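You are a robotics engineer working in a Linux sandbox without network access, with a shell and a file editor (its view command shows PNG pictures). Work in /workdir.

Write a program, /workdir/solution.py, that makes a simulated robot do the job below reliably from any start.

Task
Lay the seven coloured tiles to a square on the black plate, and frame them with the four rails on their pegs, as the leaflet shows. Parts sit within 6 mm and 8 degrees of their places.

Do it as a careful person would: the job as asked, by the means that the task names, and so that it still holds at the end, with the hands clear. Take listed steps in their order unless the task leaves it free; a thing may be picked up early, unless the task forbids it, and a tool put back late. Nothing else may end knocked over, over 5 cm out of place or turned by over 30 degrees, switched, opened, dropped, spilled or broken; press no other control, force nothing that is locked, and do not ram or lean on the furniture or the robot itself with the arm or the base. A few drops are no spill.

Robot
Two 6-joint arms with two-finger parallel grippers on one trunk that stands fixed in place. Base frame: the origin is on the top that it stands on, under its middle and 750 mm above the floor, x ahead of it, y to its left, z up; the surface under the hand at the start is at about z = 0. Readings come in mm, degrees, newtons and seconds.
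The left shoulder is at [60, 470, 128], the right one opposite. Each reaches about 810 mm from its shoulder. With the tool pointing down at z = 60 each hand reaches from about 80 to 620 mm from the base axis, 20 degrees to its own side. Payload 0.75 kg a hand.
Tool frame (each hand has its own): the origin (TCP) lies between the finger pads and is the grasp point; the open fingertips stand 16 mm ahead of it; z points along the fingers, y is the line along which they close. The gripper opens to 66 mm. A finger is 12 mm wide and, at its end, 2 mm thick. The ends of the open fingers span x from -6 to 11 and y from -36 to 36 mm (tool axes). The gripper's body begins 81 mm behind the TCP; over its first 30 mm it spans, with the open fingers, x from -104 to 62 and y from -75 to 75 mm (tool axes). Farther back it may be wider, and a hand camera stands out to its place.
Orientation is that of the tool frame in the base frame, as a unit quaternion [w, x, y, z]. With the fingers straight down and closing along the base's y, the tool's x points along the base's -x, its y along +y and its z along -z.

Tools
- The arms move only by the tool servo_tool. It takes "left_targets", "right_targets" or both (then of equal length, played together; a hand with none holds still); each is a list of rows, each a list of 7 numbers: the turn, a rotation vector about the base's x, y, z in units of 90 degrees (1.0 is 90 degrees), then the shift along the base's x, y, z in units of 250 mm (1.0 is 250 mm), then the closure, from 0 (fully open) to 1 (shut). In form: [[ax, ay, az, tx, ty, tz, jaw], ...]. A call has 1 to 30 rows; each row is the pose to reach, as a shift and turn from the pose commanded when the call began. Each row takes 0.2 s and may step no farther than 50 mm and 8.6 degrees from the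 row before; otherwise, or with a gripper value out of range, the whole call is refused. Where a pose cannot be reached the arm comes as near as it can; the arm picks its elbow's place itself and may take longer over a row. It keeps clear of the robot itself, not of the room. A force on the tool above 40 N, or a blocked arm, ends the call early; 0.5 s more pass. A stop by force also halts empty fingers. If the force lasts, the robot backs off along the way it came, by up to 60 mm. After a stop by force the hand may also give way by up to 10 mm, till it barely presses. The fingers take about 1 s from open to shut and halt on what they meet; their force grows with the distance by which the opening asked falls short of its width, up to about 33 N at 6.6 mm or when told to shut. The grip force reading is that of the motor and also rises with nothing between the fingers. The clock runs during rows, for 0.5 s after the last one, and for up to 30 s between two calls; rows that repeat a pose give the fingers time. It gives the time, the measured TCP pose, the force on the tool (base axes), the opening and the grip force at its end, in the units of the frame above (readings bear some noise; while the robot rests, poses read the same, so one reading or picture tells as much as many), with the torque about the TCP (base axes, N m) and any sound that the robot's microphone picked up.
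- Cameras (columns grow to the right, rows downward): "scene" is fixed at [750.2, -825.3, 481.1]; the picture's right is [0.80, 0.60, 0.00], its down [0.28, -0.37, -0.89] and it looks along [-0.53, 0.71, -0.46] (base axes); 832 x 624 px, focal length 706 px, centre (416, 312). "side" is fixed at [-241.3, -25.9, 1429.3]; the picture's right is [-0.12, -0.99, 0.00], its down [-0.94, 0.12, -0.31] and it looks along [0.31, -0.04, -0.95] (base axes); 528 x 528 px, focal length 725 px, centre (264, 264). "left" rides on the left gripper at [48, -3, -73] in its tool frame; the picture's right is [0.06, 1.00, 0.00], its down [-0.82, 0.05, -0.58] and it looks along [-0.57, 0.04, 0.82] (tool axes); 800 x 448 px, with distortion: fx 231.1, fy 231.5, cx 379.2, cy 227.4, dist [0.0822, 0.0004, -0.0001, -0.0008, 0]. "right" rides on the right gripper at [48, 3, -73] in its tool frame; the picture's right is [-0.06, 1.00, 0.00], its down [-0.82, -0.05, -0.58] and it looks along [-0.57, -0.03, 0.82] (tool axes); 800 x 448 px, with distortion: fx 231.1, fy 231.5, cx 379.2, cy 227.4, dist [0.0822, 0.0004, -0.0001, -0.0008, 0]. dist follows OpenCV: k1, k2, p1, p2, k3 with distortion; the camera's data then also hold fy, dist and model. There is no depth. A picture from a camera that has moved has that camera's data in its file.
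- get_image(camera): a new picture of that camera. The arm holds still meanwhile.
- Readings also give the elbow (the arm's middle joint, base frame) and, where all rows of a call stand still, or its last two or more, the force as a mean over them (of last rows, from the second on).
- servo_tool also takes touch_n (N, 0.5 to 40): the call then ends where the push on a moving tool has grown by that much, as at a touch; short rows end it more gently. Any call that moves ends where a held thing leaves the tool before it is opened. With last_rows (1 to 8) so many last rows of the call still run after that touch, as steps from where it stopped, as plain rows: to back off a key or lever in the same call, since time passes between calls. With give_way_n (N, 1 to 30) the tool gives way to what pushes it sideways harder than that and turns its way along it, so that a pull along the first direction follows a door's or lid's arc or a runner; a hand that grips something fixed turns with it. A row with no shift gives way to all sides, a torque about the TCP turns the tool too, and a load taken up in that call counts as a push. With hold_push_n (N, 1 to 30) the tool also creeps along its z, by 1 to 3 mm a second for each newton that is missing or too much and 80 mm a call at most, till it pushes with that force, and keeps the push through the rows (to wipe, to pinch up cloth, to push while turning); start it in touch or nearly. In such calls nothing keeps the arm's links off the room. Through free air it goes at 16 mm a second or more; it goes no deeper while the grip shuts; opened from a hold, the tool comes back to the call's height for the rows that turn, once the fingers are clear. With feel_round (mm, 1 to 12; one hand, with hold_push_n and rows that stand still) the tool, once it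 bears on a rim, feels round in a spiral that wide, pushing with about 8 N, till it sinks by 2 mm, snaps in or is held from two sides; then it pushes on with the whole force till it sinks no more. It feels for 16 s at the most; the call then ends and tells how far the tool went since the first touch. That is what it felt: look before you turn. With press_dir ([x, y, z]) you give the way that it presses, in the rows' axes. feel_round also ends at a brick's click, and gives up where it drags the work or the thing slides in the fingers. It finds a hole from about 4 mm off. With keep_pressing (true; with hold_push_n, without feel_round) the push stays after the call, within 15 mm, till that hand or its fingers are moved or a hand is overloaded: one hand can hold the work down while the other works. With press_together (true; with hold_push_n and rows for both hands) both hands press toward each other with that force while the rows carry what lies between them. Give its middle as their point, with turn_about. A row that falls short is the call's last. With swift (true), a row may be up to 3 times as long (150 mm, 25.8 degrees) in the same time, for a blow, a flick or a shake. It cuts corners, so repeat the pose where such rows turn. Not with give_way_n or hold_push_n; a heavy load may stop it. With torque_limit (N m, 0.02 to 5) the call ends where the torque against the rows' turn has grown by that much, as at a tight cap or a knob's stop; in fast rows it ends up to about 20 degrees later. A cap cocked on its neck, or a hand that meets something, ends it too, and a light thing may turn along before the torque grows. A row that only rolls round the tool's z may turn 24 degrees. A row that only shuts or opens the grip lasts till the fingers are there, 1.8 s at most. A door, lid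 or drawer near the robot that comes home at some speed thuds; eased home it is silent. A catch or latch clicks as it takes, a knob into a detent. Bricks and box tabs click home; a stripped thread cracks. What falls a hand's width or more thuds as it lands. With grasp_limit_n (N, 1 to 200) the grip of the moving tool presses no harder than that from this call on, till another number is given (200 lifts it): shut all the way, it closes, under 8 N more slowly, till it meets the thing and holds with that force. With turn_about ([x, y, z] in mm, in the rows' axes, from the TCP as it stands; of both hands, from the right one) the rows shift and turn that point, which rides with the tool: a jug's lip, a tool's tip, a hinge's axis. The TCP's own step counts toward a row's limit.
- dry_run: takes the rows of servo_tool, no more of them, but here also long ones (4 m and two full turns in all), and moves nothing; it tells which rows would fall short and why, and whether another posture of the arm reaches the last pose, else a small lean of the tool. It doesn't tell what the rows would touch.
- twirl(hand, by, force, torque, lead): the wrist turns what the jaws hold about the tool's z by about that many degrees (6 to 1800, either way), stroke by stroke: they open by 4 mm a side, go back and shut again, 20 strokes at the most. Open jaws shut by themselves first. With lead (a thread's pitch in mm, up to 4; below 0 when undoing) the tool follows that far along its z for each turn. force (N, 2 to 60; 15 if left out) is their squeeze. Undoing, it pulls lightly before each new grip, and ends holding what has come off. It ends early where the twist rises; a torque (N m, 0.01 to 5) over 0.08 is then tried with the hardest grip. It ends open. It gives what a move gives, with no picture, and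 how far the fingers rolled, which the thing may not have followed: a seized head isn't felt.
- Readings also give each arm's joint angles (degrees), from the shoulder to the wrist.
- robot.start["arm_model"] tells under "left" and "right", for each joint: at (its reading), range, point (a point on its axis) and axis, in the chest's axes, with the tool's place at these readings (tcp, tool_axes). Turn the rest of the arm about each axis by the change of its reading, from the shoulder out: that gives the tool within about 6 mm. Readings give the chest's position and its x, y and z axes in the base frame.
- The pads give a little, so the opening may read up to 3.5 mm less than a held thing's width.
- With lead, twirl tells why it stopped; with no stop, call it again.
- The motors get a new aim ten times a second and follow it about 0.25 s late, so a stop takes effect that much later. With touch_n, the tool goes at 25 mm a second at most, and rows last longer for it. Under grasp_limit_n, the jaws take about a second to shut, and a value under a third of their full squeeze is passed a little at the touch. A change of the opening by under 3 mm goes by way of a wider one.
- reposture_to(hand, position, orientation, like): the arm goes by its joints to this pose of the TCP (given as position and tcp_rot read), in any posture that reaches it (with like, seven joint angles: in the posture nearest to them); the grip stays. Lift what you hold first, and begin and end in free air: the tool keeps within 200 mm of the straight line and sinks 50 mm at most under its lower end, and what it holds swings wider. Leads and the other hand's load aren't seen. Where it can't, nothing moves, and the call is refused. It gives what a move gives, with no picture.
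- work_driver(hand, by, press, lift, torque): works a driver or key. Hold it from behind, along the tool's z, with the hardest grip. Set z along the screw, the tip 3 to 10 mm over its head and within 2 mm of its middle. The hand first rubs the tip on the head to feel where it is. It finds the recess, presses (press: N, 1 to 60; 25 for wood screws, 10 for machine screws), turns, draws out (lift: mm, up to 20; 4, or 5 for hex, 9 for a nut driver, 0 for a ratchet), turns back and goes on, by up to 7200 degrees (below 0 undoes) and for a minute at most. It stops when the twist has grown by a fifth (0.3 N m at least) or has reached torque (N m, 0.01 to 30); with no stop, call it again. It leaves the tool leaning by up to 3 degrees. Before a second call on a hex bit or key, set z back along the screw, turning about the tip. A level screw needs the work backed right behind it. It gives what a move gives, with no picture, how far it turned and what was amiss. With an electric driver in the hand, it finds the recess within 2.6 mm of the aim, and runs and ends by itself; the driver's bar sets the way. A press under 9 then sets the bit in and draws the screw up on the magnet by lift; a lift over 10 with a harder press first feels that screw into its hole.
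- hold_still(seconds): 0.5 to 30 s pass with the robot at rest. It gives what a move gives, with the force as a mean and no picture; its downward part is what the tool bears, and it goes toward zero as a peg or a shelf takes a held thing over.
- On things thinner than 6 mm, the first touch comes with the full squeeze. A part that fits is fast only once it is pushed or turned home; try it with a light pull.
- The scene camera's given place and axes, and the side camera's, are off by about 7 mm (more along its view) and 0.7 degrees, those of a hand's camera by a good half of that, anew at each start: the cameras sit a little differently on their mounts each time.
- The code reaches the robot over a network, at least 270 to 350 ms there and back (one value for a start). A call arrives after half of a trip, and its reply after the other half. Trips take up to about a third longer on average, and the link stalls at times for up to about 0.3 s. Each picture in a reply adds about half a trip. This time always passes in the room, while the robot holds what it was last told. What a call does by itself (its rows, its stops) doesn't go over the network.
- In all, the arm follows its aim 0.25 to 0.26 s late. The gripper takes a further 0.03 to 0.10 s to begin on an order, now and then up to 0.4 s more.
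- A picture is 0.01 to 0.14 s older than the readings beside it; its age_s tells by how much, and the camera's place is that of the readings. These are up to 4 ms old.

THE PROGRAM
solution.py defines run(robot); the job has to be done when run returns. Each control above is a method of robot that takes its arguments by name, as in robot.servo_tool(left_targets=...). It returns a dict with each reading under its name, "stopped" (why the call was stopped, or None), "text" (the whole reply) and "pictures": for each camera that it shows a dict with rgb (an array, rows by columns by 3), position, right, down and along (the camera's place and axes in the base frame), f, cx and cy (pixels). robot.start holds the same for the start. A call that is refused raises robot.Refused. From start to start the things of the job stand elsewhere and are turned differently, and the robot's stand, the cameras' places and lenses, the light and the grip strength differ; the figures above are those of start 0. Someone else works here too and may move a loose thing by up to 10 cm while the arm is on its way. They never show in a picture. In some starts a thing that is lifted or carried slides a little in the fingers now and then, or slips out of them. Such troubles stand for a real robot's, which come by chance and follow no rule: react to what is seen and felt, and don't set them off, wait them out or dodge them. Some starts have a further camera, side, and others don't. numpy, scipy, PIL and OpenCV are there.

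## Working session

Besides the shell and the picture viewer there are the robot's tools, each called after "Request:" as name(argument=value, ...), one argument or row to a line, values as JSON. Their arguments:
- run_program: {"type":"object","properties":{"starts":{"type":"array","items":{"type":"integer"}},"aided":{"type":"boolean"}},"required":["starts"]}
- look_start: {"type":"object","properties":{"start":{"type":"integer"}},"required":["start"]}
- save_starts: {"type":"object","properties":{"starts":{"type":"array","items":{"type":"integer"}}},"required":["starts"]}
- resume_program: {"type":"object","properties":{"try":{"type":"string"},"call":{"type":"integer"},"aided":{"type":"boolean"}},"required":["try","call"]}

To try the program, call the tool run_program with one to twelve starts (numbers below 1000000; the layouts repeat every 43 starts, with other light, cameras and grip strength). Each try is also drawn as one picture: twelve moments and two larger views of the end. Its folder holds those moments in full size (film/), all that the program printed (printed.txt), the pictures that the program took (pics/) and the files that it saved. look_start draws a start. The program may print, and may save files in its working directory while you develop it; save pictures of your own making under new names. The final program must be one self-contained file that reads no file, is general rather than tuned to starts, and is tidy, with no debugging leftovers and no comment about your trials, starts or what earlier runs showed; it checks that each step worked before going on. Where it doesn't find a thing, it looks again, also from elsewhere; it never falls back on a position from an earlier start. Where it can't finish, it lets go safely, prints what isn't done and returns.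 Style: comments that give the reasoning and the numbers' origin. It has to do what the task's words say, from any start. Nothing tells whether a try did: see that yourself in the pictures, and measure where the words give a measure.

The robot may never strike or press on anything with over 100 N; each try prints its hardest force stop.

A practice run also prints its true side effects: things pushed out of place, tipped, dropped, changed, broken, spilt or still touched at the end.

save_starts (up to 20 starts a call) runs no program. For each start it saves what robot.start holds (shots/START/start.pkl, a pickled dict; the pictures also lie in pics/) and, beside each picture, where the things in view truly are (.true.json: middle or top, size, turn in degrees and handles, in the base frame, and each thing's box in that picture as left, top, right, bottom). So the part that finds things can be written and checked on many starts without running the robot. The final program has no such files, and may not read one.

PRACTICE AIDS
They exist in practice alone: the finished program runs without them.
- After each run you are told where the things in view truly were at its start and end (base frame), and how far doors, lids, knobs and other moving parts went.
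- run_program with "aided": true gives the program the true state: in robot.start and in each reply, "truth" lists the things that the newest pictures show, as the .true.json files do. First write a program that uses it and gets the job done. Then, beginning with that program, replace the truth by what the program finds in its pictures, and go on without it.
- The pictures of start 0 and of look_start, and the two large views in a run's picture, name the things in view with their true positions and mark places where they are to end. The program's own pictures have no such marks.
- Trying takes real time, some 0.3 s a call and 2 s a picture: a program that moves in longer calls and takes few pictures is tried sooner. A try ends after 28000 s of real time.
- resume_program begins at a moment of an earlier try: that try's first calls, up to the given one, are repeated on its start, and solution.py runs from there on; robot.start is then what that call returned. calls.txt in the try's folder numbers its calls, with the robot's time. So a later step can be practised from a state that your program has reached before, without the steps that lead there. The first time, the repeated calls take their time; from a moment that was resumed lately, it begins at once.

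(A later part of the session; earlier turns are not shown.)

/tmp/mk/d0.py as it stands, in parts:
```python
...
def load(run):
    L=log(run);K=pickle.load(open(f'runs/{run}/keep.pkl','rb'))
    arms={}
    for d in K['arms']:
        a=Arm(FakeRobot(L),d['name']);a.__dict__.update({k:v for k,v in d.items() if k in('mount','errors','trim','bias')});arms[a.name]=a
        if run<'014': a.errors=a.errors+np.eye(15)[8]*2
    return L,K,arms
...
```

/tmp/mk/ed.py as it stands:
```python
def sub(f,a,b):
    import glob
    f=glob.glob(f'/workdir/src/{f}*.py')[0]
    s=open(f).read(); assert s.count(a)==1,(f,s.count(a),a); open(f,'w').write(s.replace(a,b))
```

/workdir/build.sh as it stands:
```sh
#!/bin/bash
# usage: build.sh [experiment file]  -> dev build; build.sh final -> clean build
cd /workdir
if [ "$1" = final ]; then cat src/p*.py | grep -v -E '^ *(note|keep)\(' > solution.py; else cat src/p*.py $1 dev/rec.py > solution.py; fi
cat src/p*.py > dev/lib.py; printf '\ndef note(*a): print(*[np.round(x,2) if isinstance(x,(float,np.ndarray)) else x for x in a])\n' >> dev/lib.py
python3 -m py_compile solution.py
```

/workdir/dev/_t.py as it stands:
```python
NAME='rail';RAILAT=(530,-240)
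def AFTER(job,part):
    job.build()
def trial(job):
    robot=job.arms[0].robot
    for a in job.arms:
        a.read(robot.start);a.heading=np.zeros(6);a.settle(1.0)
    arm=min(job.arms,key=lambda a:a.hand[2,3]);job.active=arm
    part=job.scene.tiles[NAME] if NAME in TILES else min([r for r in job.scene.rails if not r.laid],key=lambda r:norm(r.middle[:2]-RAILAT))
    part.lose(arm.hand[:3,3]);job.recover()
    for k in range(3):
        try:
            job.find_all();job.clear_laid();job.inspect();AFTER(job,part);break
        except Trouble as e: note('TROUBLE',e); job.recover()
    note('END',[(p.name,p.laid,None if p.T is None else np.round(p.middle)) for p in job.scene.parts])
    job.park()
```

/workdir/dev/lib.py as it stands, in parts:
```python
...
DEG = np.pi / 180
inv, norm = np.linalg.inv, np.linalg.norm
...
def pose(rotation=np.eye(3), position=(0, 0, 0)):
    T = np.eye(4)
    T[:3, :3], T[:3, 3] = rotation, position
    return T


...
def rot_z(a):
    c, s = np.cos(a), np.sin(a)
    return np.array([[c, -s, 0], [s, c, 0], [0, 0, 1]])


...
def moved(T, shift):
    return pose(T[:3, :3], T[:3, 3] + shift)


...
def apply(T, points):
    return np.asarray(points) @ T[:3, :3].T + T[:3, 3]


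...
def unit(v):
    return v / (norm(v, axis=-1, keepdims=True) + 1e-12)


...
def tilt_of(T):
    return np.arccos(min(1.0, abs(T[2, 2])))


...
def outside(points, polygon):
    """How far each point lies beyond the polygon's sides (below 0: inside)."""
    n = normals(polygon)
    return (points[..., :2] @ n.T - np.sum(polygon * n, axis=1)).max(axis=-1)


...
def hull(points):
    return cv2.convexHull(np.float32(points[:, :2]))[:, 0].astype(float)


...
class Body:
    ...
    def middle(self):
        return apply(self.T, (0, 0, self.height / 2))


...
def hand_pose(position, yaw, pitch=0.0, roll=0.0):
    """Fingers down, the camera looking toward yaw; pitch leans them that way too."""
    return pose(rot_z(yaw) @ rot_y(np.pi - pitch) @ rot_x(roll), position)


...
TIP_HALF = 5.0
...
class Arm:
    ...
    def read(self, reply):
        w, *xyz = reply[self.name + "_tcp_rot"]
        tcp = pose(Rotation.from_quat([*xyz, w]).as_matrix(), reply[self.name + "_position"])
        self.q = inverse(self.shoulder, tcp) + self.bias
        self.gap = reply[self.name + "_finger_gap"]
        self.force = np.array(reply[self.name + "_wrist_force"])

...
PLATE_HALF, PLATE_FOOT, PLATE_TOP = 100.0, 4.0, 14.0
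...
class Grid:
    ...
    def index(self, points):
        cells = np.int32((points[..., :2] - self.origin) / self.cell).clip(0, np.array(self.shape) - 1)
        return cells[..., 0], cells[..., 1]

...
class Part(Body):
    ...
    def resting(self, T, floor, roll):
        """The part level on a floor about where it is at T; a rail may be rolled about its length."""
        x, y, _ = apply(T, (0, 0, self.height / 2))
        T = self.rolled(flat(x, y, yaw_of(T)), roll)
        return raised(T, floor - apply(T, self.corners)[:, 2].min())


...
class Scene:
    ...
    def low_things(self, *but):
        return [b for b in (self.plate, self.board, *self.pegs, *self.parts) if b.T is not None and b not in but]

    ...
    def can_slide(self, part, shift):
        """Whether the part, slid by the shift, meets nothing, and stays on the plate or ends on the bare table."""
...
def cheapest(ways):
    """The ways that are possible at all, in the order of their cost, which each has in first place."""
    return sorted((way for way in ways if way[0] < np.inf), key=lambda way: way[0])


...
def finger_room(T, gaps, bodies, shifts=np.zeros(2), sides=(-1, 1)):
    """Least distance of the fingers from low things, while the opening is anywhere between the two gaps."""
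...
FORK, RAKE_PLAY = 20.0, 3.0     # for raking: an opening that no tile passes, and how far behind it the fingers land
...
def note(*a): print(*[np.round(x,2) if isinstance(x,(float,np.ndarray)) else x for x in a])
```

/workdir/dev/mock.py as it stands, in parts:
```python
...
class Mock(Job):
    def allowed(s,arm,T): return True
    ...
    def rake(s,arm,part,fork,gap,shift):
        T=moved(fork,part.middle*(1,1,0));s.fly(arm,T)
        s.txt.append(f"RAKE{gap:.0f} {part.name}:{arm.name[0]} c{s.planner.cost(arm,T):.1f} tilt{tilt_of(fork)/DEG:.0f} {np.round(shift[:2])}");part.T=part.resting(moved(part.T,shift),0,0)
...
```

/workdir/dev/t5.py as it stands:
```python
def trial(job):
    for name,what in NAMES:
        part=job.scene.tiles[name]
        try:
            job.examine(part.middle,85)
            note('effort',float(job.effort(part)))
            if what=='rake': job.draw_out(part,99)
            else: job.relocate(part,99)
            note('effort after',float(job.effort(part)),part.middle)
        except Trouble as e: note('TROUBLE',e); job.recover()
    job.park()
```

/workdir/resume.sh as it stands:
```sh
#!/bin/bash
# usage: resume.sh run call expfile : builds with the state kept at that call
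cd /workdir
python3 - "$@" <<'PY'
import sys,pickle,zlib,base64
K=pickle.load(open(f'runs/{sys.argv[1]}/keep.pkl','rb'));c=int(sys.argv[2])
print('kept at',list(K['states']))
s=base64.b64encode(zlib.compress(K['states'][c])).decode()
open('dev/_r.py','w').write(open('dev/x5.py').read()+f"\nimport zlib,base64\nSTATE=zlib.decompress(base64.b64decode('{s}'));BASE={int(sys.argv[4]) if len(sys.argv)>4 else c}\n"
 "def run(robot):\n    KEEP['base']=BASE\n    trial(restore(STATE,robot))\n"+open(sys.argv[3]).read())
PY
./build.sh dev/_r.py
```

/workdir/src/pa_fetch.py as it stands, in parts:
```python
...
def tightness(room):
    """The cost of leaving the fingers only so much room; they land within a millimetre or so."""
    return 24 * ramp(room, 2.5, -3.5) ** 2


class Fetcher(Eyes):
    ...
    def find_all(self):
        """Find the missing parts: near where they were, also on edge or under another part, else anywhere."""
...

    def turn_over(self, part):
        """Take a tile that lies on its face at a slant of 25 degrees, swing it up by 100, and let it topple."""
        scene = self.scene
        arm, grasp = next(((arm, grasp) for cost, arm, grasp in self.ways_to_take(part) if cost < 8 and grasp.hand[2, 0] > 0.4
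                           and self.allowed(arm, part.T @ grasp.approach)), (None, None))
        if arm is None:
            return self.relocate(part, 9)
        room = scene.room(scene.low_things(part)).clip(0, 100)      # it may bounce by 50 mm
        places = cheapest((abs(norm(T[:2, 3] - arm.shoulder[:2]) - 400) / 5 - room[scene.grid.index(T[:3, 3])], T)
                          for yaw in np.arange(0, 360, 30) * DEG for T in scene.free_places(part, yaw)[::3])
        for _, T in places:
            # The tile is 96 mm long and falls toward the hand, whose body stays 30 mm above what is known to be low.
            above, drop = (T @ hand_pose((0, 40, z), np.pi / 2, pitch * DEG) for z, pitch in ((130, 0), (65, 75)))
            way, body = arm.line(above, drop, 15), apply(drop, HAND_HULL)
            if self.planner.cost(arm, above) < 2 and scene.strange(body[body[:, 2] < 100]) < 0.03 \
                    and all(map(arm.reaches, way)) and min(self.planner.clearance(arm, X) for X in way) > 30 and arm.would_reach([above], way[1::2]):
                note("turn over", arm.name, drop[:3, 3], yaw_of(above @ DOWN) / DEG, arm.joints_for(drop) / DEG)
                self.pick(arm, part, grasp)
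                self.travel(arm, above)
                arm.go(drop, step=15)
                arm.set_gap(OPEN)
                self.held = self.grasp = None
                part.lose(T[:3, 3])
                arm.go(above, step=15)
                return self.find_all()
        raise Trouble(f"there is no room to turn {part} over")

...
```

View /workdir/shots/21/pics/000_side.png

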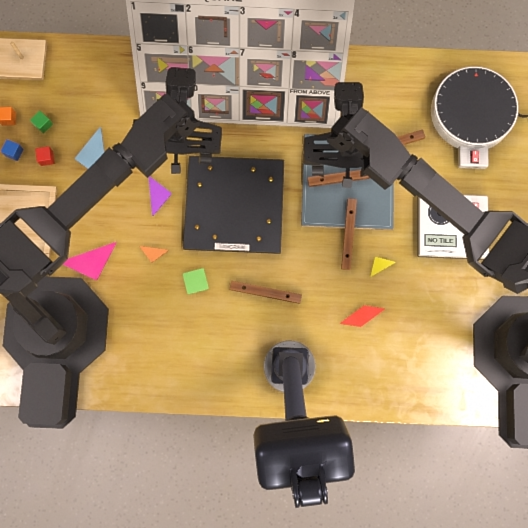

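```bash
cd /workdir && cat runs/030_start150/printed.txt | head; tail -30 runs/030_start150/notes.txt | cut -c1-200; python3 -c "
import json
for t in json.load(open('shots/21/pics/000_side.true.json')): print(str(t)[:230])"; cat dev/v.py
```

```text
Looking again, since a rail is no longer where it was.
Looking again, since the fingers did not close on the pink tile.
Looking again, since the fingers did not close on the pink tile.
Looking again, since the left hand does not come down where it should.
Looking again, since the left hand does not come down where it should.
Looking again, since no hand can take the pink tile.
Looking again, since no hand can take the pink tile.
Looking again, since no hand can take the pink tile.
Looking again, since no hand can take the pink tile.
Looking again, since no hand can take the pink tile.
[583]   measure rail [401.42 136.26  14.97] 90.01 tilt 0.04 0.95 0.15 [0.62 0.91 0.91 0.98]
[583]   measure rail [336.93  52.95  14.42] 0.13 tilt 0.02 0.67 0.24 [0.39 0.67 0.67 0.7 ]
[583]   inspected rail [ 0.33  0.34  0.97 -0.1 ] 0.04 False
[583]   inspected rail [-0.02 -0.34  0.42  0.01] 0.02 False
[583] KEPT
[584] move left [322.65 524.75  85.  ] -150.0 1 miss [ 4.77 -0.53  1.91] None
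[587] move left [267.75 319.85  85.  ] 120.0 1 miss [-3.16 -0.95  0.08] None
[588]   measure pink [194.35 446.28   0.32] 25.7 tilt 0.07 0.92 0.88 [0.6  0.92 0.92]
[588]   measure pink [192.54 449.55   0.06] 26.09 tilt 0.04 0.93 0.7 [0.63 0.93 0.93]
[600] TROUBLE no hand can take the pink tile
[603] move left [312.71 126.68 105.  ] 0.0 1 miss [-0.6   2.11 -1.95] None
[604]   plate [327.85 126.4 ] [-0.   -0.    0.21  0.05  0.06  0.  ] 152 208
[604]   laid rail [ 1.27  0.24  0.07 -0.12] 0.96
[604]   laid rail [ 0.15 -0.62  0.11 -0.09] 0.71
[606] move left [342.71 126.68 105.  ] 180.0 1 miss [ 0.9  -1.91 -0.39] None
[607]   plate [327.85 126.4 ] [-0.07 -1.13  0.06 -0.09  0.09 -0.1 ] 155 173
[607]   laid rail [ 0.29  0.26  0.11 -0.03] 0.96
[607]   laid rail [-0.18 -0.57  0.17  0.1 ] 0.61
[607]   measure rail [401.56 135.95  14.92] 90.01 tilt 0.03 0.96 0.14 [0.62 0.92 0.89 0.99]
[607]   measure rail [337.06  52.69  14.51] 0.12 tilt 0.03 0.65 0.25 [0.36 0.65 0.65 0.68]
[607]   inspected rail [ 0.33  0.3   0.92 -0.11] 0.03 False
[607]   inspected rail [-0.04 -0.33  0.51  0.01] 0.03 False
[607] KEPT
[608] move left [322.45 524.55  85.  ] -150.0 1 miss [-0.56  4.21  3.67] None
[611] move left [267.54 319.64  85.  ] 120.0 1 miss [ 2.38 -4.76 -1.52] None
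[612]   measure pink [194.3  445.92   0.33] 25.63 tilt 0.06 0.92 0.86 [0.6  0.92 0.92]
[612]   measure pink [192.6  449.69   0.1 ] 26.06 tilt 0.04 0.93 0.72 [0.63 0.93 0.93]
[624] TROUBLE no hand can take the pink tile
[628] move left [270. 440. 210.] -45.0 1 miss [-1.83  0.18 -0.5 ] None
[628] real 1230.14 cpu 122.58
time_s
things
from d0 import *
import lib
exec(open('dev/x5.py').read())
def state(run,call=None):
    K=pickle.load(open(f'runs/{run}/keep.pkl','rb'))['states']
    c=max(k for k in K if call is None or k<=call) if call is None or min(K)<=call else min(K)
    return restore(K[c],None)
def vshot(L,job,i): return shot(L,{a.name:a for a in job.arms},i)
def crop(sh,draws,c,half=110,k=2):
    im=cv2.resize(sh.rgb,None,fx=k,fy=k,interpolation=cv2.INTER_CUBIC)
    for p,T in draws: draw(im,sh,p,T,k=k)
    cs,_=cv2.findContours(cv2.resize(sh.clear,None,fx=k,fy=k),cv2.RETR_LIST,cv2.CHAIN_APPROX_NONE);cv2.drawContours(im,cs,-1,(0,255,255),1)
    return cv2.getRectSubPix(im,(2*half*k,2*half*k),(c[0]*k,c[1]*k))
```

```bash
cd /workdir && python3 - <<'E'
import pickle
L=pickle.load(open('runs/035_start150/log.pkl','rb'))
n=0
for i,e in enumerate(L):
    if e[0]=='dry_run':
        n+=1
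        if n in (1,2,3,4,5,6,18,19,23,24,25,50,51,52,53): print(i,len(list(e[1].values())[0]),e[2]['text'][:700].replace('\n',' '),'\n')
E
```

```text
2 13 left hand would fall short: row 5, 6, 7, 8, 9 (row 5: the arm would meet the robot's body; short by 16.0 mm and 0.0 degrees; another posture of the arm reaches the last pose) 

3 13 left hand would fall short: row 5, 6, 7, 8, 9, 10, 11 (row 5: the arm would meet the robot's body; short by 11.0 mm and 0.0 degrees; another posture of the arm reaches the last pose) 

4 13 left hand would fall short: row 5, 6, 7, 8, 9, 10, 11 (row 5: the arm would meet the robot's body; short by 11.0 mm and 0.0 degrees; another posture of the arm reaches the last pose) 

5 12 left hand would fall short: row 4, 5, 6, 7, 8, 9, 10 (row 4: the arm would meet the robot's body; short by 11.0 mm and 0.0 degrees; no clear posture reaches the last pose from here; it does with the tool turned by [-6.0, 12.0, 6.0] degrees about the base axes) 

6 12 left hand would fall short: row 4, 5, 6, 7, 8, 9, 10, 11, 12 (row 4: the arm would meet the robot's body; short by 12.0 mm and 0.0 degrees; no clear posture reaches the last pose from here; it does with the tool turned by [-13.0, 27.0, 5.0] degrees about the base axes) 

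7 12 left hand would fall short: row 3, 4, 5, 6, 7, 8, 9, 10, 11, 12 (row 3: the arm would meet the robot's body; short by 7.0 mm and 1.0 degrees; no clear posture reaches the last pose from here) 

19 18 left hand would fall short: row 9, 10, 11, 12, 13, 14, 15, 16, 17, 18 (row 9: the arm would meet the robot's body; short by 5.0 mm and 3.0 degrees; no clear posture reaches the last pose from here) 

20 18 left hand would fall short: row 10, 11, 12, 13, 14, 15, 16, 17, 18 (row 10: the arm would meet the robot's body; short by 15.0 mm and 1.0 degrees; no clear posture reaches the last pose from here; it does with the tool turned by [-6.0, 12.0, 6.0] degrees about the base axes) 

24 11 left hand would fall short: row 2, 3, 4, 5, 6, 7, 8, 9, 10, 11 (row 2: the arm would meet the robot's body; short by 9.0 mm and 1.0 degrees; no clear posture reaches the last pose from here) 

25 12 left hand would fall short: row 3, 4, 5, 6, 7, 8, 9, 10, 11, 12 (row 3: the arm would meet the robot's body; short by 9.0 mm and 1.0 degrees; no clear posture reaches the last pose from here; it does with the tool turned by [-6.0, 13.0, 4.0] degrees about the base axes) 

26 12 left hand would fall short: row 3, 4, 5, 6, 7, 8, 9, 10, 11, 12 (row 3: the arm would meet the robot's body; short by 10.0 mm and 2.0 degrees; another posture of the arm reaches the last pose) 

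51 18 left hand would fall short: row 10, 11, 12, 13, 14, 15, 16, 17, 18 (row 10: the arm would meet the robot's body; short by 15.0 mm and 0.0 degrees; no clear posture reaches the last pose from here; it does with the tool turned by [10.0, 28.0, -1.0] degrees about the base axes) 

52 11 every row is in reach 

53 11 left hand would fall short: row 5, 6, 7, 8, 9, 10, 11 (row 5: the arm would meet the robot's body; short by 13.0 mm and 0.0 degrees; no clear posture reaches the last pose from here; it does with the tool turned by [5.0, 14.0, 0.0] degrees about the base axes) 

54 11 every row is in reach 
```

```bash
cd /workdir && cat src/p1_geometry.py | sed -n 1,205p
```

```text
"""Lay the tangram on its plate and frame it, in the leaflet's order.

Units are mm and radians; a pose is a 4 x 4 matrix. The arms are soft and their
readings are off by degrees, so the program first calibrates each arm and its
hand camera against the fingers and the plate. It then measures every part from
close by, sets it down near its place and slides it home with the fingertips.
"""
from itertools import islice, product

import cv2
import numpy as np
from scipy.optimize import least_squares
from scipy.spatial.transform import Rotation

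DEG = np.pi / 180
inv, norm = np.linalg.inv, np.linalg.norm


class Trouble(Exception):
    """A step did not work out; the caller may look again and repeat it."""


# ------------------------------------------------------------------ geometry

def pose(rotation=np.eye(3), position=(0, 0, 0)):
    T = np.eye(4)
    T[:3, :3], T[:3, 3] = rotation, position
    return T


def turn(vector):
    return cv2.Rodrigues(np.asarray(vector, float))[0]


def turn_of(R):
    """Rotation vector of R, exact also for tiny angles."""
    v = np.array([R[2, 1] - R[1, 2], R[0, 2] - R[2, 0], R[1, 0] - R[0, 1]]) / 2
    angle = np.arctan2(norm(v), (np.trace(R) - 1) / 2)
    return v / np.sinc(angle / np.pi) if angle < 3 else cv2.Rodrigues(np.array(R))[0].ravel()


def rot_x(a):
    return turn((a, 0, 0))


def rot_y(a):
    c, s = np.cos(a), np.sin(a)
    return np.array([[c, 0, s], [0, 1, 0], [-s, 0, c]])


def rot_z(a):
    c, s = np.cos(a), np.sin(a)
    return np.array([[c, -s, 0], [s, c, 0], [0, 0, 1]])


def twist(six):
    return pose(turn(six[3:]), six[:3])


def twist_of(T):
    return np.r_[T[:3, 3], turn_of(T[:3, :3])]


def flat(x, y, yaw=0.0, z=0.0):
    return pose(rot_z(yaw), (x, y, z))


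def moved(T, shift):
    return pose(T[:3, :3], T[:3, 3] + shift)


def raised(T, dz):
    return moved(T, (0, 0, dz))


def apply(T, points):
    return np.asarray(points) @ T[:3, :3].T + T[:3, 3]


def at_height(points, z):
    points = np.asarray(points, float)
    return np.c_[points, np.full(len(points), z)]


def wrap(angle, period=2 * np.pi):
    return (angle + period / 2) % period - period / 2


def unit(v):
    return v / (norm(v, axis=-1, keepdims=True) + 1e-12)


def yaw_of(T):
    return np.arctan2(T[1, 0] - T[0, 1], T[0, 0] + T[1, 1])


def tilt_of(T):
    return np.arccos(min(1.0, abs(T[2, 2])))


def level(T):
    return flat(T[0, 3], T[1, 3], yaw_of(T), T[2, 3])


def box(x0, x1, y0, y1):
    return np.array([[x0, y0], [x1, y0], [x1, y1], [x0, y1]], float)


def normals(polygon):
    """Outward normals of a convex, anticlockwise polygon; side i starts at corner i."""
    sides = np.roll(polygon, -1, axis=0) - polygon
    return unit(np.c_[sides[:, 1], -sides[:, 0]])


def outside(points, polygon):
    """How far each point lies beyond the polygon's sides (below 0: inside)."""
    n = normals(polygon)
    return (points[..., :2] @ n.T - np.sum(polygon * n, axis=1)).max(axis=-1)


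def gap_between(a, b, shifts=np.zeros(2)):
    """Gap between two convex polygons (below 0: overlap), for each shift of the first."""
    n = np.vstack([-normals(a), normals(b)])
    return ((a @ n.T).min(axis=0) - (b @ n.T).max(axis=0) + shifts @ n.T).max(axis=-1)


def hull(points):
    return cv2.convexHull(np.float32(points[:, :2]))[:, 0].astype(float)


def ring(radius, count):
    return radius * np.array([rot_z(a)[:2, 0] for a in np.arange(count) * 2 * np.pi / count])


class Body:
    """A convex prism that stands on z = 0 of its frame; T is its pose, None while unknown."""

    def __init__(self, outline, height, T=None):
        self.outline, self.height, self.T = outline, height, T
        n = normals(outline)
        self.normals = np.vstack([at_height(n, 0), (0, 0, 1), (0, 0, -1)])
        self.offsets = np.r_[np.sum(outline * n, axis=1), height, 0]
        self.corners = np.vstack([at_height(outline, 0), at_height(outline, height)])

    def beyond(self, points):
        """How far points lie beyond each face."""
        return apply(inv(self.T), points) @ self.normals.T - self.offsets

    def hides(self, eye, points):
        """Whether the body, grown sideways by a millimetre, lies between the eye and each point."""
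        start, end = (self.beyond(p) - (self.normals[:, 2] == 0) for p in (eye, points))
        t = start / np.where(abs(start - end) < 1e-9, 1e-9, start - end)
        enter = np.where(start > end, t, 0).max(axis=-1).clip(0)
        leave = np.where(start <= end, t, 1).min(axis=-1)
        return (enter < leave) & ((1 - enter) * norm(points - eye, axis=-1) > 2)

    @property
    def footprint(self):
        return hull(apply(self.T, self.corners))

    @property
    def top(self):
        return apply(self.T, self.corners)[:, 2].max()

    @property
    def middle(self):
        return apply(self.T, (0, 0, self.height / 2))


DOWN = pose(rot_y(np.pi))


def hand_pose(position, yaw, pitch=0.0, roll=0.0):
    """Fingers down, the camera looking toward yaw; pitch leans them that way too."""
    return pose(rot_z(yaw) @ rot_y(np.pi - pitch) @ rot_x(roll), position)


# ---------------------------------------------------------------- kinematics
# Link sizes and joint ranges are those of robot.start["arm_model"].

UPPER_ARM = np.array([59.55, 0.0, 300.0])
FOREARM, WRIST_TO_TCP, TCP_TO_TIP = 300.0, 199.7, 16.0
JOINT_LOW = np.array([-170, -100, 24, -170, 8, -168]) * DEG     # elbow: 13 deg short of straight
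JOINT_HIGH = np.array([170, 67, 172, 170, 123, 168]) * DEG


def forward(shoulder, q):
    R = rot_z(q[0]) @ rot_y(q[1])
    p = shoulder + R @ UPPER_ARM
    R = R @ rot_y(q[2])
    p = p + R[:, 2] * FOREARM
    R = R @ rot_z(q[3]) @ rot_y(q[4]) @ rot_z(q[5])
    return pose(R, p + R[:, 2] * WRIST_TO_TCP)


def inverse(shoulder, T):
    """Elbow-up joint angles for a TCP pose; out of reach, the arm comes out straight."""
    w = T[:3, 3] - T[:3, 2] * WRIST_TO_TCP - shoulder
    upper, crank = norm(UPPER_ARM), np.arctan2(UPPER_ARM[0], UPPER_ARM[2])
    bend = np.arccos(np.clip((w @ w - upper ** 2 - FOREARM ** 2) / (2 * upper * FOREARM), -1, 1))
    lean = np.arctan2(norm(w[:2]), w[2]) - np.arctan2(FOREARM * np.sin(bend), upper + FOREARM * np.cos(bend))
    waist = np.arctan2(w[1], w[0])
    M = (rot_z(waist) @ rot_y(lean + bend)).T @ T[:3, :3]
    return np.array([waist, lean - crank, bend + crank, np.arctan2(M[1, 2], M[0, 2]),
                     np.arccos(np.clip(M[2, 2], -1, 1)), np.arctan2(M[2, 1], -M[2, 0])])
```

```bash
cd /workdir && grep -n "can_slide\|rakes(" src/* dev/*.py | grep -v "lib.py\|_r.py"; sed -n 1,75p src/p5_parts.py; cat dev/ed.py
```

```text
src/p6_scene.py:267:    def can_slide(self, part, shift):
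src/pa_fetch.py:131:    def rakes(self, part, heading):
src/pa_fetch.py:150:            rakes = list(self.rakes(part, heading))
src/pa_fetch.py:152:                if not self.scene.can_slide(part, shift):
dev/t7.py:12:        for b,f,gap in job.rakes(p,heading*DEG):


# --------------------------------------------------------------------- parts

# Corners of the tiles in the leaflet's square of 128 mm, in the plate frame, in steps of 32 mm.
TILES = {"pink": [(2, 2), (0, 0), (2, -2)], "blue": [(2, -2), (0, 0), (-2, -2)],
         "yellow": [(2, 2), (0, 2), (1, 1)], "orange": [(0, 0), (-1, 1), (-1, -1)],
         "red": [(-1, 1), (-2, 0), (-2, -2), (-1, -1)], "purple": [(0, 2), (-2, 2), (-2, 0)],
         "green": [(0, 2), (-1, 1), (0, 0), (1, 1)]}
TILE_HEIGHT, TILE_INSET = 5.0, 0.2          # a tile is cut that much under its place, on each side
RAIL_HALF, RAIL_HEIGHT = np.array([73.0, 9.0]), 12.0
HOLES, HOLE_RADIUS = np.array([[45.0, 0], [-45.0, 0]]), 4.5
# The rails' places in the leaflet's order: far, right, left, near.
RAIL_HOMES = [flat(0, 0, k * np.pi / 2) @ flat(73.4, 9.1, np.pi / 2, PLATE_TOP) for k in (0, 3, 1, 2)]
# Hue range, least saturation, and range of brightness over the table's, after white balance.
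COLOURS = {"red": (-6, 13, 0.4, 0.6, 9), "orange": (19, 32, 0.3, 0.93, 9), "rail": (17, 32, 0.28, 0.2, 0.9),
           "table": (36, 50, 0.25, 0.45, 9), "yellow": (55, 72, 0.4, 0.7, 9), "green": (85, 120, 0.18, 0.7, 9),
           "blue": (150, 215, 0.1, 0.88, 9), "purple": (270, 310, 0.3, 0.55, 9), "pink": (316, 345, 0.35, 0.6, 9),
           "board": (160, 215, 0.1, 0.4, 0.9)}


def coloured(shot, rgb, name, slack=0.0):
    """How well colours of this picture suit the named thing, from 0 to 1; slack widens the ranges."""
    hsv = cv2.cvtColor(np.float32(rgb / shot.arm.tint).reshape(1, -1, 3), cv2.COLOR_RGB2HSV).reshape(rgb.shape)
    first, last, saturation, dim, bright = COLOURS[name]
    off = abs(wrap(hsv[..., 0] - (first + last) / 2, 360)) - (last - first) / 2 - 12 * slack
    light = hsv[..., 2] / shot.light
    return ramp(off, 3, -1) * ramp(hsv[..., 1] / saturation + slack / 2, 0.7, 1.1) * \
        ramp(np.minimum(light - dim, bright - light) + 0.4 * slack, -0.06, 0.04)


def same(rgb, other, lenient=False):
    """How alike two colours are, from 0 to 1; lenient allows for shade."""
    light = (rgb.sum(axis=-1) + 10) / (other.sum(axis=-1) + 10)
    cast = norm(rgb / light[..., None] - other, axis=-1) / (norm(other, axis=-1) + 1)
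    return ramp(abs(np.log(light)) - 0.5 * lenient, 0.4, 0.15) * ramp(cast - 0.06 * lenient, 0.14, 0.06)


def outline_of(name, flipped=False):
    """A part's outline round its centre of area; flipped, as it lies on its face."""
    if name == "rail":
        return box(-1, 1, -1, 1) * RAIL_HALF
    corners = 32.0 * np.array(TILES[name])
    n, before = normals(corners), np.roll(normals(corners), 1, axis=0)
    outline = corners - corners.mean(axis=0) - TILE_INSET * (n + before) / (1 + np.sum(n * before, axis=1))[:, None]
    return outline[::-1] * (-1, 1) if flipped else outline


class Part(Body):
    """A tile or rail. Its frame lies under its centre of area; folds is its number of like turns."""

    def __init__(self, name):
        self.name, self.is_rail = name, name == "rail"
        self.laid = False       # whether it has been brought to its place on the plate
        self.last = None        # while it is missing: where it was last seen or held ...
        self.hint = None        # ... and where the latest pictures show something like it
        self.missed = 0         # how often in a row the fingers have closed without it; they then go lower
        self.folds = {"green": 4, "red": 2, "rail": 2}.get(name, 1)
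        self.home = RAIL_HOMES[0] if self.is_rail else flat(*32.0 * np.mean(TILES[name], axis=0), z=PLATE_TOP)
        self.shape(False)

    def shape(self, flipped):
        """Set up the geometry. Only the red parallelogram differs from its mirror image."""
        super().__init__(outline_of(self.name, flipped), RAIL_HEIGHT if self.is_rail else TILE_HEIGHT)
        self.flipped = flipped
        if not self.is_rail:
            # The corners are rounded, which matters where a tip comes near a peg.
            sides = unit(np.roll(self.outline, -1, axis=0) - self.outline)
            blunt = np.vstack([self.outline + 1.5 * sides, self.outline - 1.5 * np.roll(sides, 1, axis=0)])
            self.corners = np.vstack([at_height(blunt, 0), at_height(blunt, TILE_HEIGHT)])
        # Points along the edges, each with the two faces that meet there; faces -2 and -1 are top and bottom.
        edges = []
        for i, (a, b) in enumerate(zip(self.outline, np.roll(self.outline, -1, axis=0))):
            length = norm(b - a)
            for t in np.linspace(3.5, length - 3.5, int(np.clip(length / 3.5, 3, 20))) / length:
def sub(f,a,b):
    import glob
    f=glob.glob(f'/workdir/src/{f}*.py')[0]
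    s=open(f).read(); assert s.count(a)==1,(f,s.count(a),a); open(f,'w').write(s.replace(a,b))
```

```bash
cd /workdir && python3 - <<'E'
import sys; sys.path.insert(0,'dev')
from ed import sub
sub('p6','''    def can_slide(self, part, shift):
        """Whether the part, slid by the shift, meets nothing, and stays on the plate or ends on the bare table."""
        start, end = part.footprint, part.footprint + shift[:2]
        bottom = apply(part.T, part.corners)[:, 2].min()
        on_plate = bottom > PLATE_TOP - 2 and outside(part.middle + shift, self.plate.footprint) < -15
''','''    def can_slide(self, part, T):
        """Whether the part, slid to T, meets nothing, and stays on the plate or ends on the bare table."""
        start, end = part.footprint, hull(apply(T, part.corners))
        bottom = apply(T, part.corners)[:, 2].min()
        on_plate = bottom > PLATE_TOP - 2 and outside(T[:2, 3], self.plate.footprint) < -15
''')
s=open('src/pa_fetch.py').read()
a=s.index('    def rakes(self'); b=s.index('    def turn_over(')
s=s[:a]+'''    def rakes(self, part, heading, lever):
        """(cost, fork, gap) for setting the fingertips down behind the part, by lever to the left of its middle.

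        fork is the hand's pose, counted from under that middle.
        """
        forward, left, _ = rot_z(heading).T
        # Parted fingers steady the part. Shut ones fit into a narrow gap, or turn it, if they meet a side squarely.
        square = min(part.normals @ part.T[:3, :3].T @ forward) < -np.cos(20 * DEG)
        reaches = max((part.footprint - part.middle[:2]) @ left[:2] * lever) >= 1.5 * lever ** 2
        kinds = [(FORK, 0), (FORK, 180)] * int(lever == 0) + [(0.0, 90), (0.0, 270)] * int(square and reaches)
        for (gap, turned), pitch in product(kinds, (0, 12, -12, 25, -25, 38, -38)):
            height = max(apply(part.T, part.corners)[:, 2].min(), 0) + 0.8 + TIP_HALF * abs(np.sin(pitch * DEG))
            over = hand_pose(lever * left + (0, 0, height), heading + turned * DEG, pitch * DEG)
            shifts = -np.outer(np.arange(200), forward)
            room = finger_room(moved(over, part.middle * (1, 1, 0)), (gap, gap), [part], shifts[:, :2])
            cost = abs(pitch) / 25 + 2 * (gap == 0) + 2 * (lever != 0)
            yield cost, moved(over, shifts[np.argmax(room > RAKE_PLAY)]), gap

    def prospect(self, part, T):
        """How hard the part would be to take, roughly, if it lay at about T."""
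        best, others = 20.0, self.scene.low_things(part)
        for grasp in sorted(part.grasps, key=lambda grasp: grasp.cost):
            hand = T @ grasp.hand
            if grasp.cost < min(best, 0.1 + tilt_of(hand) / (8 * DEG)):
                cost = grasp.cost + min(self.planner.cost(arm, hand) for arm in self.arms)
                if cost < best:
                    best = min(best, cost + tightness(finger_room(hand, (grasp.width, grasp.opening), others) - 2))
        return best

    def draw_out(self, part, limit):
        """Rake a part that the fingers cannot get round toward where they can, if that costs less than the limit."""
        cost, others, centre = self.planner.cost, self.scene.low_things(part), part.middle * (1, 1, 0)
        # Pushed at its radius of gyration, half that of its corners, a part moves half as far and turns for the rest.
        radius, ways = norm(part.outline, axis=1).mean() / 2, []
        for heading, side in product(np.arange(0, 360, 15) * DEG, (0, 1, -1)):
            rakes = list(self.rakes(part, heading, side * radius))
            for length in (22, 35) if side else (12, 22, 40, 70, 100):
                shift = length * rot_z(heading)[:, 0]
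                T = pose(rot_z(-side * length / (2 * radius)) @ part.T[:3, :3], part.T[:3, 3] + shift / (1 + abs(side)))
                if not rakes or not self.scene.can_slide(part, T):
                    continue
                then = self.prospect(part, T) + abs(length - 35) / 70
                for bother, fork, gap in rakes:
                    start = moved(fork, centre)
                    if finger_room(start, (gap, gap), others, np.outer(np.linspace(0, 1, 9), shift[:2])).min() > 2:
                        ways += [(max(cost(arm, start), cost(arm, moved(start, shift))) + bother + then,
                                  arm, fork, gap, shift) for arm in self.arms]
        for effort, arm, fork, gap, shift in cheapest(ways)[:30]:
            if effort < limit and self.allowed(arm, moved(fork, centre)):
                note("rake", part.name, arm.name, float(effort), tilt_of(fork) / DEG, fork[:3, 3], gap, shift)
                self.rake(arm, part, fork, gap, shift)
                self.find_all()
                return True
        return False

'''+s[b:]
open('src/pa_fetch.py','w').write(s)
E
./build.sh dev/x5.py; cat dev/mock.py | head -80
```

```text
"""planner-only walk through each layout"""
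from lay import *
import lib,time
def boxes(th):
    out=[]
    for n,l in th.items():
        for x in l:
            if not any(k in n for k in('tile','frame','rail board','leaflet','button','switch')) and 'size' in x and abs(x['centre'][0]-300)<450 and abs(x['centre'][1])<600 and x['foot_top_z'][0]>-5:
                a,b=x['size'][:2];out.append((n,Body(box(-a/2,a/2,-b/2,b/2),x['foot_top_z'][1],flat(*x['centre'][:2],x['yaw']*DEG))))
    return out
class Robot:
    def __init__(s,st): s.start=pickle.load(open(f'shots/{st}/start.pkl','rb'))
class Mock(Job):
    def allowed(s,arm,T): return True
    def examine(s,*a): return []
    def inspect(s): pass
    def fly(s,arm,T):
        load=apply(s.grip,s.held.corners) if s.held else np.zeros((0,3))
        A=s.at if arm is s.active else hand_pose((270,440*arm.side,210),-45*DEG*arm.side)
        s.planner.route(arm,A,raised(T,55),load);s.at=raised(T,55);s.active=arm
    def pick(s,arm,part,grasp):
        T=part.T@grasp.approach;s.fly(arm,T);c=s.planner.cost(arm,T);r=s.room_for(part,grasp)
        un=finger_room(T,(grasp.width,grasp.opening),[b for n,b in s.extra])
        hullgap=min([b.beyond(apply(T,HAND_HULL)).max(1).min() for n,b in s.extra]+[99])
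        s.txt.append(f"{part.name}:{arm.name[0]}"+(f"(c{c:.1f} g{grasp.cost:.1f} r{r:.1f} foot{norm(T[:2,3]-arm.shoulder[:2]):.0f} pole{norm(T[:2,3]):.0f})" if c>3 or grasp.cost>2.6 or r<1.5 else '')+(f"!!other{un:.0f},{hullgap:.0f}" if un<4 or hullgap<6 else ''))
        s.held,s.grasp,s.grip=part,grasp,inv(grasp.hand)
    def rake(s,arm,part,fork,gap,shift):
        T=moved(fork,part.middle*(1,1,0));s.fly(arm,T)
        s.txt.append(f"RAKE{gap:.0f} {part.name}:{arm.name[0]} c{s.planner.cost(arm,T):.1f} tilt{tilt_of(fork)/DEG:.0f} {np.round(shift[:2])}");part.T=part.resting(moved(part.T,shift),0,0)
    def find_all(s): pass
    def set_down(s,arm,T):
        s.fly(arm,T@inv(s.grip));p=s.held;s.txt[-1]+=f"->[{T[0,3]:.0f},{T[1,3]:.0f} c{s.planner.cost(arm,T@inv(s.grip)):.0f}]";p.T=p.resting(T,s.scene.floor_at(T[:2,3]),0);s.held=None
    def put(s,part,goal):
        arm,end=s.fetch(part,goal);T=s.hand_for(end);s.fly(arm,T);c=s.planner.cost(arm,T)
        if c>3: s.txt[-1]+=f"=>c{c:.1f}"
        part.T,part.laid,s.held=s.scene.plate.T@end,True,None
    def lay_rail(s,rail): s.put(rail,rail.home)
    def lay_tile(s,part): s.put(part,moved(part.home,(*WAITING[part.name],0)))
    def tidy(s,*a): pass
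    def overhang(s,h): return -1
def setup(st):
    th,P,rails=layout(st);job=Mock(Robot(st));sc=job.scene;job.txt=[]
    x=th['frame plate'][0];sc.anchor=flat(*x['centre'][:2],wrap(x['yaw']*DEG,np.pi/2));sc.set_plate(sc.anchor)
    x=th.get('rail board',[dict(centre=sc.anchor[:2,3]+(60,-235),yaw=-90)])[0];sc.board.T=flat(*x['centre'][:2],x['yaw']*DEG)
    sc.leaflet.T=sc.anchor@flat(176,-14)@pose(rot_x(np.pi/2),(0,LEAFLET_HALF,0))
    for k,T in P.items(): sc.tiles[k].T=T
    for r,(T,tilt,span) in zip(sc.rails,rails):
        pitch=np.arcsin(np.clip((span-12-(6*np.sin(2*tilt*DEG)+1 if tilt>15 else 0))/146,0,1)) if tilt<80 else 0
        roll=np.sqrt(max((tilt*DEG)**2-pitch**2,0)) if tilt>10 else 0
        c=[r.rolled(T@flat(0,0,0,6)@pose(rot_y(a*pitch))@flat(0,0,0,-6),b*roll) for a in(1,-1) for b in(1,-1)]
        def pen(T):
            pts=apply(T,np.vstack([(1-k)*r.corners+k*r.corners[[1,0,3,2,5,4,7,6]] for k in np.linspace(0,.5,12)]))
            return sum(np.clip(-b.beyond(pts).max(1),0,None).sum() for b in (sc.board,sc.plate))+np.clip(-pts[:,2],0,None).sum()
        r.T=min(c,key=pen)
    job.extra=boxes(th)
    sc.known[:]=True
    for b in [b for n,b in job.extra]+[Body(ring(60,8),9,flat(0,0))]+[Body(ring(100,8),9,flat(40,y)) for y in(470,-470)]+[Body(box(0,200,-215,215),9,sc.anchor@flat(170,-14))]: sc.known&=~sc.grid.mask(b.footprint)
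    return job
if __name__=='__main__':
    lib.note=lambda *a:None;lib.keep=lambda *a:None
    for st in map(int,sys.argv[1:]):
        try: job=setup(st)
        except KeyError as e: print(st,'no truth',e);continue
        t=time.time()
        if any(p.T is None for p in job.scene.parts): print(st,'incomplete',[p.name for p in job.scene.parts if p.T is None]);continue
        try: job.build()
        except Trouble as e: job.txt.append('TROUBLE '+str(e))
        print(st,'%.0fs'%(time.time()-t),*job.txt,flush=True)
```

```bash
cd /workdir && python3 - <<'E'
s=open('dev/mock.py').read()
s=s.replace("""part.T=part.resting(moved(part.T,shift),0,0)""","""lv=np.cross(unit(shift),fork[:3,3])[2];sd=np.sign(lv)*(abs(lv)>5);s.txt[-1]+=f" lever{lv:.0f}";part.T=part.resting(pose(rot_z(-sd*norm(shift)/(2*abs(lv)+1e-9))@part.T[:3,:3],part.T[:3,3]+shift/(1+abs(sd))),0,0)""")
open('dev/mock.py','w').write(s)
E
(PYTHONPATH=$PYTHONPATH timeout 500 python3 dev/mock.py 21 1 8 13 > /tmp/m1.txt 2>&1 &  timeout 500 python3 dev/mock.py 28 34 37 6 > /tmp/m2.txt 2>&1; wait); cat /tmp/m1.txt /tmp/m2.txt
```

```text
21 51s rail:l rail:r->[228,-20 c0] rail:l pink:l(c1.6 g3.1 r4.8 foot140 pole455)->[190,105 c0] pink:l blue:l yellow:r->[190,42 c0] yellow:l orange:l red:r->[190,55 c0] red:l purple:l green:l rail:r->[190,68 c0] rail:l rail:r->[202,55 c0] rail:l
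1 27s rail:r rail:r pink:l blue:l->[190,-70 c0] blue:r yellow:r(c5.1 g0.0 r8.4 foot168 pole408) orange:l red:r purple:l green:l rail:r rail:r
8 29s rail:r rail:r pink:l blue:l yellow:r purple:l->[240,118 c0] orange:l red:r(c6.6 g0.0 r8.4 foot162 pole352) purple:l green:l rail:r rail:r
13 26s rail:r rail:r pink:l->[228,68 c0] pink:r blue:l->[228,68 c0] blue:r yellow:l(c3.3 g3.1 r4.8 foot448 pole115)->[265,55 c0] yellow:l orange:l red:r(c5.9 g0.3 r8.4 foot147 pole381) purple:l green:l rail:r rail:r(c4.4 g0.0 r7.7 foot310 pole558)
28 28s rail:r rail:r pink:l blue:l yellow:r->[140,80 c0] yellow:l orange:l red:r(c6.4 g0.3 r8.4 foot171 pole303) purple:l green:l rail:r->[152,68 c0] rail:l rail:r
34 no truth 'frame plate'
37 28s rail:r rail:r pink:l blue:l->[190,18 c0] blue:r yellow:l orange:l red:r purple:l green:l rail:r rail:r(c4.4 g1.0 r6.4 foot142 pole340)->[202,-32 c0] rail:l
6 33s rail:r->[202,55 c0] rail:l rail:r pink:l(c4.2 g0.0 r8.4 foot163 pole433) blue:l yellow:l orange:l red:r purple:l green:l rail:r->[202,80 c0] rail:l rail:r
```

```bash
cd /workdir && (echo "NAMES=[('pink','relocate'),('pink','relocate')]"; cat dev/t5.py) > dev/_t.py && ./resume.sh 030_start150 68 dev/_t.py; sed -n 66,72p runs/030_start150/calls.txt; cat runs/035_start150/calls.txt | head -3
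```

```text
kept at [68, 113, 163, 205, 252, 312, 373, 511, 535, 559, 583, 607]
66 125.8 s servo_tool
67 127.8 s servo_tool
68 129.4 s servo_tool
69 137.4 s dry_run
70 141.3 s servo_tool
71 141.6 s get_image
72 143.6 s servo_tool
1 2.1 s servo_tool
2 4.9 s servo_tool
3 7.1 s servo_tool
```

Request:
resume_program(
  try="030_start150",
  call=68,
)

```text
start 150: the program ran to its end; ended at 254 s after 73 calls; force stops 0; side effects: none; picture: runs/036_start150/film.png
truly, at the start (base frame, mm): frame rail middle [275.0, -113.0, 14.0], turned -3.0 degrees; frame rail middle [149.0, 52.0, 6.0], turned -99.0 degrees; frame rail middle [395.0, -98.0, 16.0], turned -79.0 degrees; frame rail middle [473.0, -197.0, 16.0], turned -70.0 degrees; large triangle tile middle [215.0, 417.0, 3.0], turned -119.0 degrees; large triangle tile middle [425.0, 407.0, 3.0], turned 140.0 degrees; small triangle tile middle [207.0, -183.0, 3.0], turned -19.0 degrees; small triangle tile middle [230.0, 284.0, 3.0], turned 33.0 degrees; parallelogram tile middle [109.0, -145.0, 3.0], turned 32.0 degrees; medium triangle tile middle [343.0, 281.0, 3.0], turned -87.0 degrees; square tile middle [166.0, 196.0, 3.0], turned -73.0 degrees; rail board middle [390.0, -110.0, 5.0], turned -90.0 degrees; frame plate middle [330.0, 125.0, 11.0], turned -90.0 degrees; colour reader middle [300.0, -325.0, 14.0], turned -90.0 degrees; colour reader switch middle [335.0, -367.0, 33.0], turned to -12.0 degrees (shut -12.0, open 12.0); read button middle [266.0, -367.0, 34.0], slid to -0.0 (shut 0.0, open 3.0)
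truly, at the end (base frame, mm): frame rail middle [275.0, -113.0, 14.0], turned -3.0 degrees; frame rail middle [149.0, 52.0, 6.0], turned -99.0 degrees; frame rail middle [395.0, -98.0, 16.0], turned -79.0 degrees; frame rail middle [473.0, -197.0, 16.0], turned -70.0 degrees; large triangle tile middle [199.0, 407.0, 3.0], turned -118.0 degrees; large triangle tile middle [425.0, 407.0, 3.0], turned 140.0 degrees; small triangle tile middle [207.0, -183.0, 3.0], turned -19.0 degrees; small triangle tile middle [230.0, 284.0, 3.0], turned 33.0 degrees; parallelogram tile middle [109.0, -145.0, 3.0], turned 32.0 degrees; medium triangle tile middle [343.0, 281.0, 3.0], turned -87.0 degrees; square tile middle [166.0, 196.0, 3.0], turned -73.0 degrees; read button middle [266.0, -367.0, 34.0], slid to -0.0 (shut 0.0, open 3.0); timer start button middle [230.0, -489.0, 28.0], slid to -0.0 (shut 0.0, open 3.0); colour reader switch middle [335.0, -367.0, 33.0], turned to -12.0 degrees (shut -12.0, open 12.0); puzzle timer middle [245.0, -510.0, 11.0], turned -90.0 degrees; colour reader middle [300.0, -325.0, 14.0], turned -90.0 degrees
truly, parts that move: colour reader switch turns from -12 (shut) to 12 (open) degrees: -12 at the start, -12 to -12 on the way, -12 at the end; read button slides from 0 (shut) to 3 (open) mm: -0 at the start, -0 to -0 on the way, -0 at the end; timer start button slides from 0 (shut) to 3 (open) mm: -0 at the start, -0 to -0 on the way, -0 at the end
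```

```bash
cd /workdir && cat runs/036_start150/notes.txt | cut -c1-200
```

```text
[1] move left [271.32 282.74  85.  ] 120.0 1 miss [-0.97 -1.06 -0.48] None
[4] move left [326.23 487.64  85.  ] -150.0 1 miss [3.17 0.26 2.16] None
[5]   measure pink [193.89 415.18   0.18] 22.42 tilt 0.04 0.95 0.71 [0.95]
[5]   measure orange [217.59 287.54  -0.05] 174.79 tilt 0.0 1.0 0.49 [1.]
[5]   measure pink [195.83 411.45   0.37] 22.07 tilt 0.05 0.93 0.85 [0.93]
[5]   measure orange [218.14 281.79   0.29] 174.33 tilt 0.02 0.98 1.19 [0.98]
[5] effort 4.62
[27] rake pink left 6.43 38.0 [25.46 25.46  4.21] 20.0 [-15.56 -15.56   0.  ]
[28] move left [221.29 436.91  59.21] -135.0 1 miss [-3.78  0.49  0.09] None
[29]   measure pink [197.07 412.03   1.26] 22.21 tilt 0.1 0.98 0.48 [0.98]
[30]   rehearse [ 0.76 -0.15 -1.86]
[31]   rehearse [ 0.75 -0.95  1.04]
[32]   land [ 0.17 -0.12  0.57] force [-1.6  1.5  4.8]
[33]   raked [ -9.93 -14.49   0.29] [-15.56 -15.56   0.  ] [ 8.2  6.9 18.4] None
[35] move left [331.52 396.48 130.  ] 180.0 1 miss [ 0.22 -0.14  1.59] None
[38] move left [181.52 246.48 130.  ] 90.0 1 miss [-1.42 -2.27 -1.52] None
[39]   measure orange [217.42 284.32  -0.01] 174.46 tilt 0.0 1.0 1.45 [1.]
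[39]   measure orange [218.15 288.47  -0.16] 174.76 tilt 0.02 1.0 0.51 [1.]
[39]   measure pink [186.94 405.88   1.42] 23.41 tilt 0.19 0.93 0.38 [0.93]
[39] spot pink 0.97 5 False 0.83 [186.94 405.89   3.92] 0.19
[39] effort after 4.29 [186.94 405.89   3.92]
[41] move left [316.84 480.89  85.  ] -150.0 2 miss [0.66 2.28 1.91] None
[44] move left [216.94 353.93  85.  ] 120.0 1 miss [-2.76  0.92 -4.1 ] None
[45]   measure pink [187.83 403.79   0.43] 23.25 tilt 0.04 0.93 0.85 [0.93]
[45]   measure orange [218.24 281.91   0.34] 174.26 tilt 0.02 1.0 1.26 [1.]
[45]   measure pink [186.84 407.03   0.14] 23.61 tilt 0.02 0.97 0.38 [0.97]
[45]   measure orange [218.5  287.    -0.03] 174.73 tilt 0.0 1.0 0.37 [1.]
[45] effort 4.39
[58] rake pink left 6.24 25.0 [29.94  8.02  3.03] 20.0 [-11.59  -3.11   0.  ]
[59] move left [216.79 415.06  58.03] 15.0 1 miss [ 2.36 -1.68  4.58] None
[60]   measure pink [188.7  405.64   0.04] 23.62 tilt 0.03 0.89 0.23 [0.89 0.61 0.89]
[61]   rehearse [-0.52  0.62 -2.48]
[62]   rehearse [ 0.72 -0.69 -0.27]
[63]   land [ 0.54 -0.69  1.05] force [-0.3 -0.1  1. ]
[64]   raked [-10.27  -4.2    0.91] [-11.59  -3.11   0.  ] [8.1 1.3 6.2] None
[67] move left [237.1  402.54 130.  ] 180.0 1 miss [-1.01 -1.2   0.15] None
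[70] move left [177.1  252.54 130.  ] 90.0 1 miss [ 0.82 -1.82 -0.97] None
[71]   measure orange [218.69 284.37   0.1 ] 175.77 tilt 0.01 0.93 0.6 [0.93 0.67 0.93]
[71]   measure orange [218.18 288.46  -0.24] 174.79 tilt 0.02 1.0 0.5 [1.]
[71]   measure pink [179.53 402.74   1.34] 23.54 tilt 0.12 0.82 0.31 [0.82 0.62 0.82]
[71] spot pink 0.97 5 False 0.81 [179.53 402.74   3.84] 0.12
[71] effort after 4.4 [179.53 402.74   3.84]
[73] move left [270. 440. 210.] -45.0 2 miss [ 0.93  1.87 -0.87] None
[73] real 174.89 cpu 11.38
```

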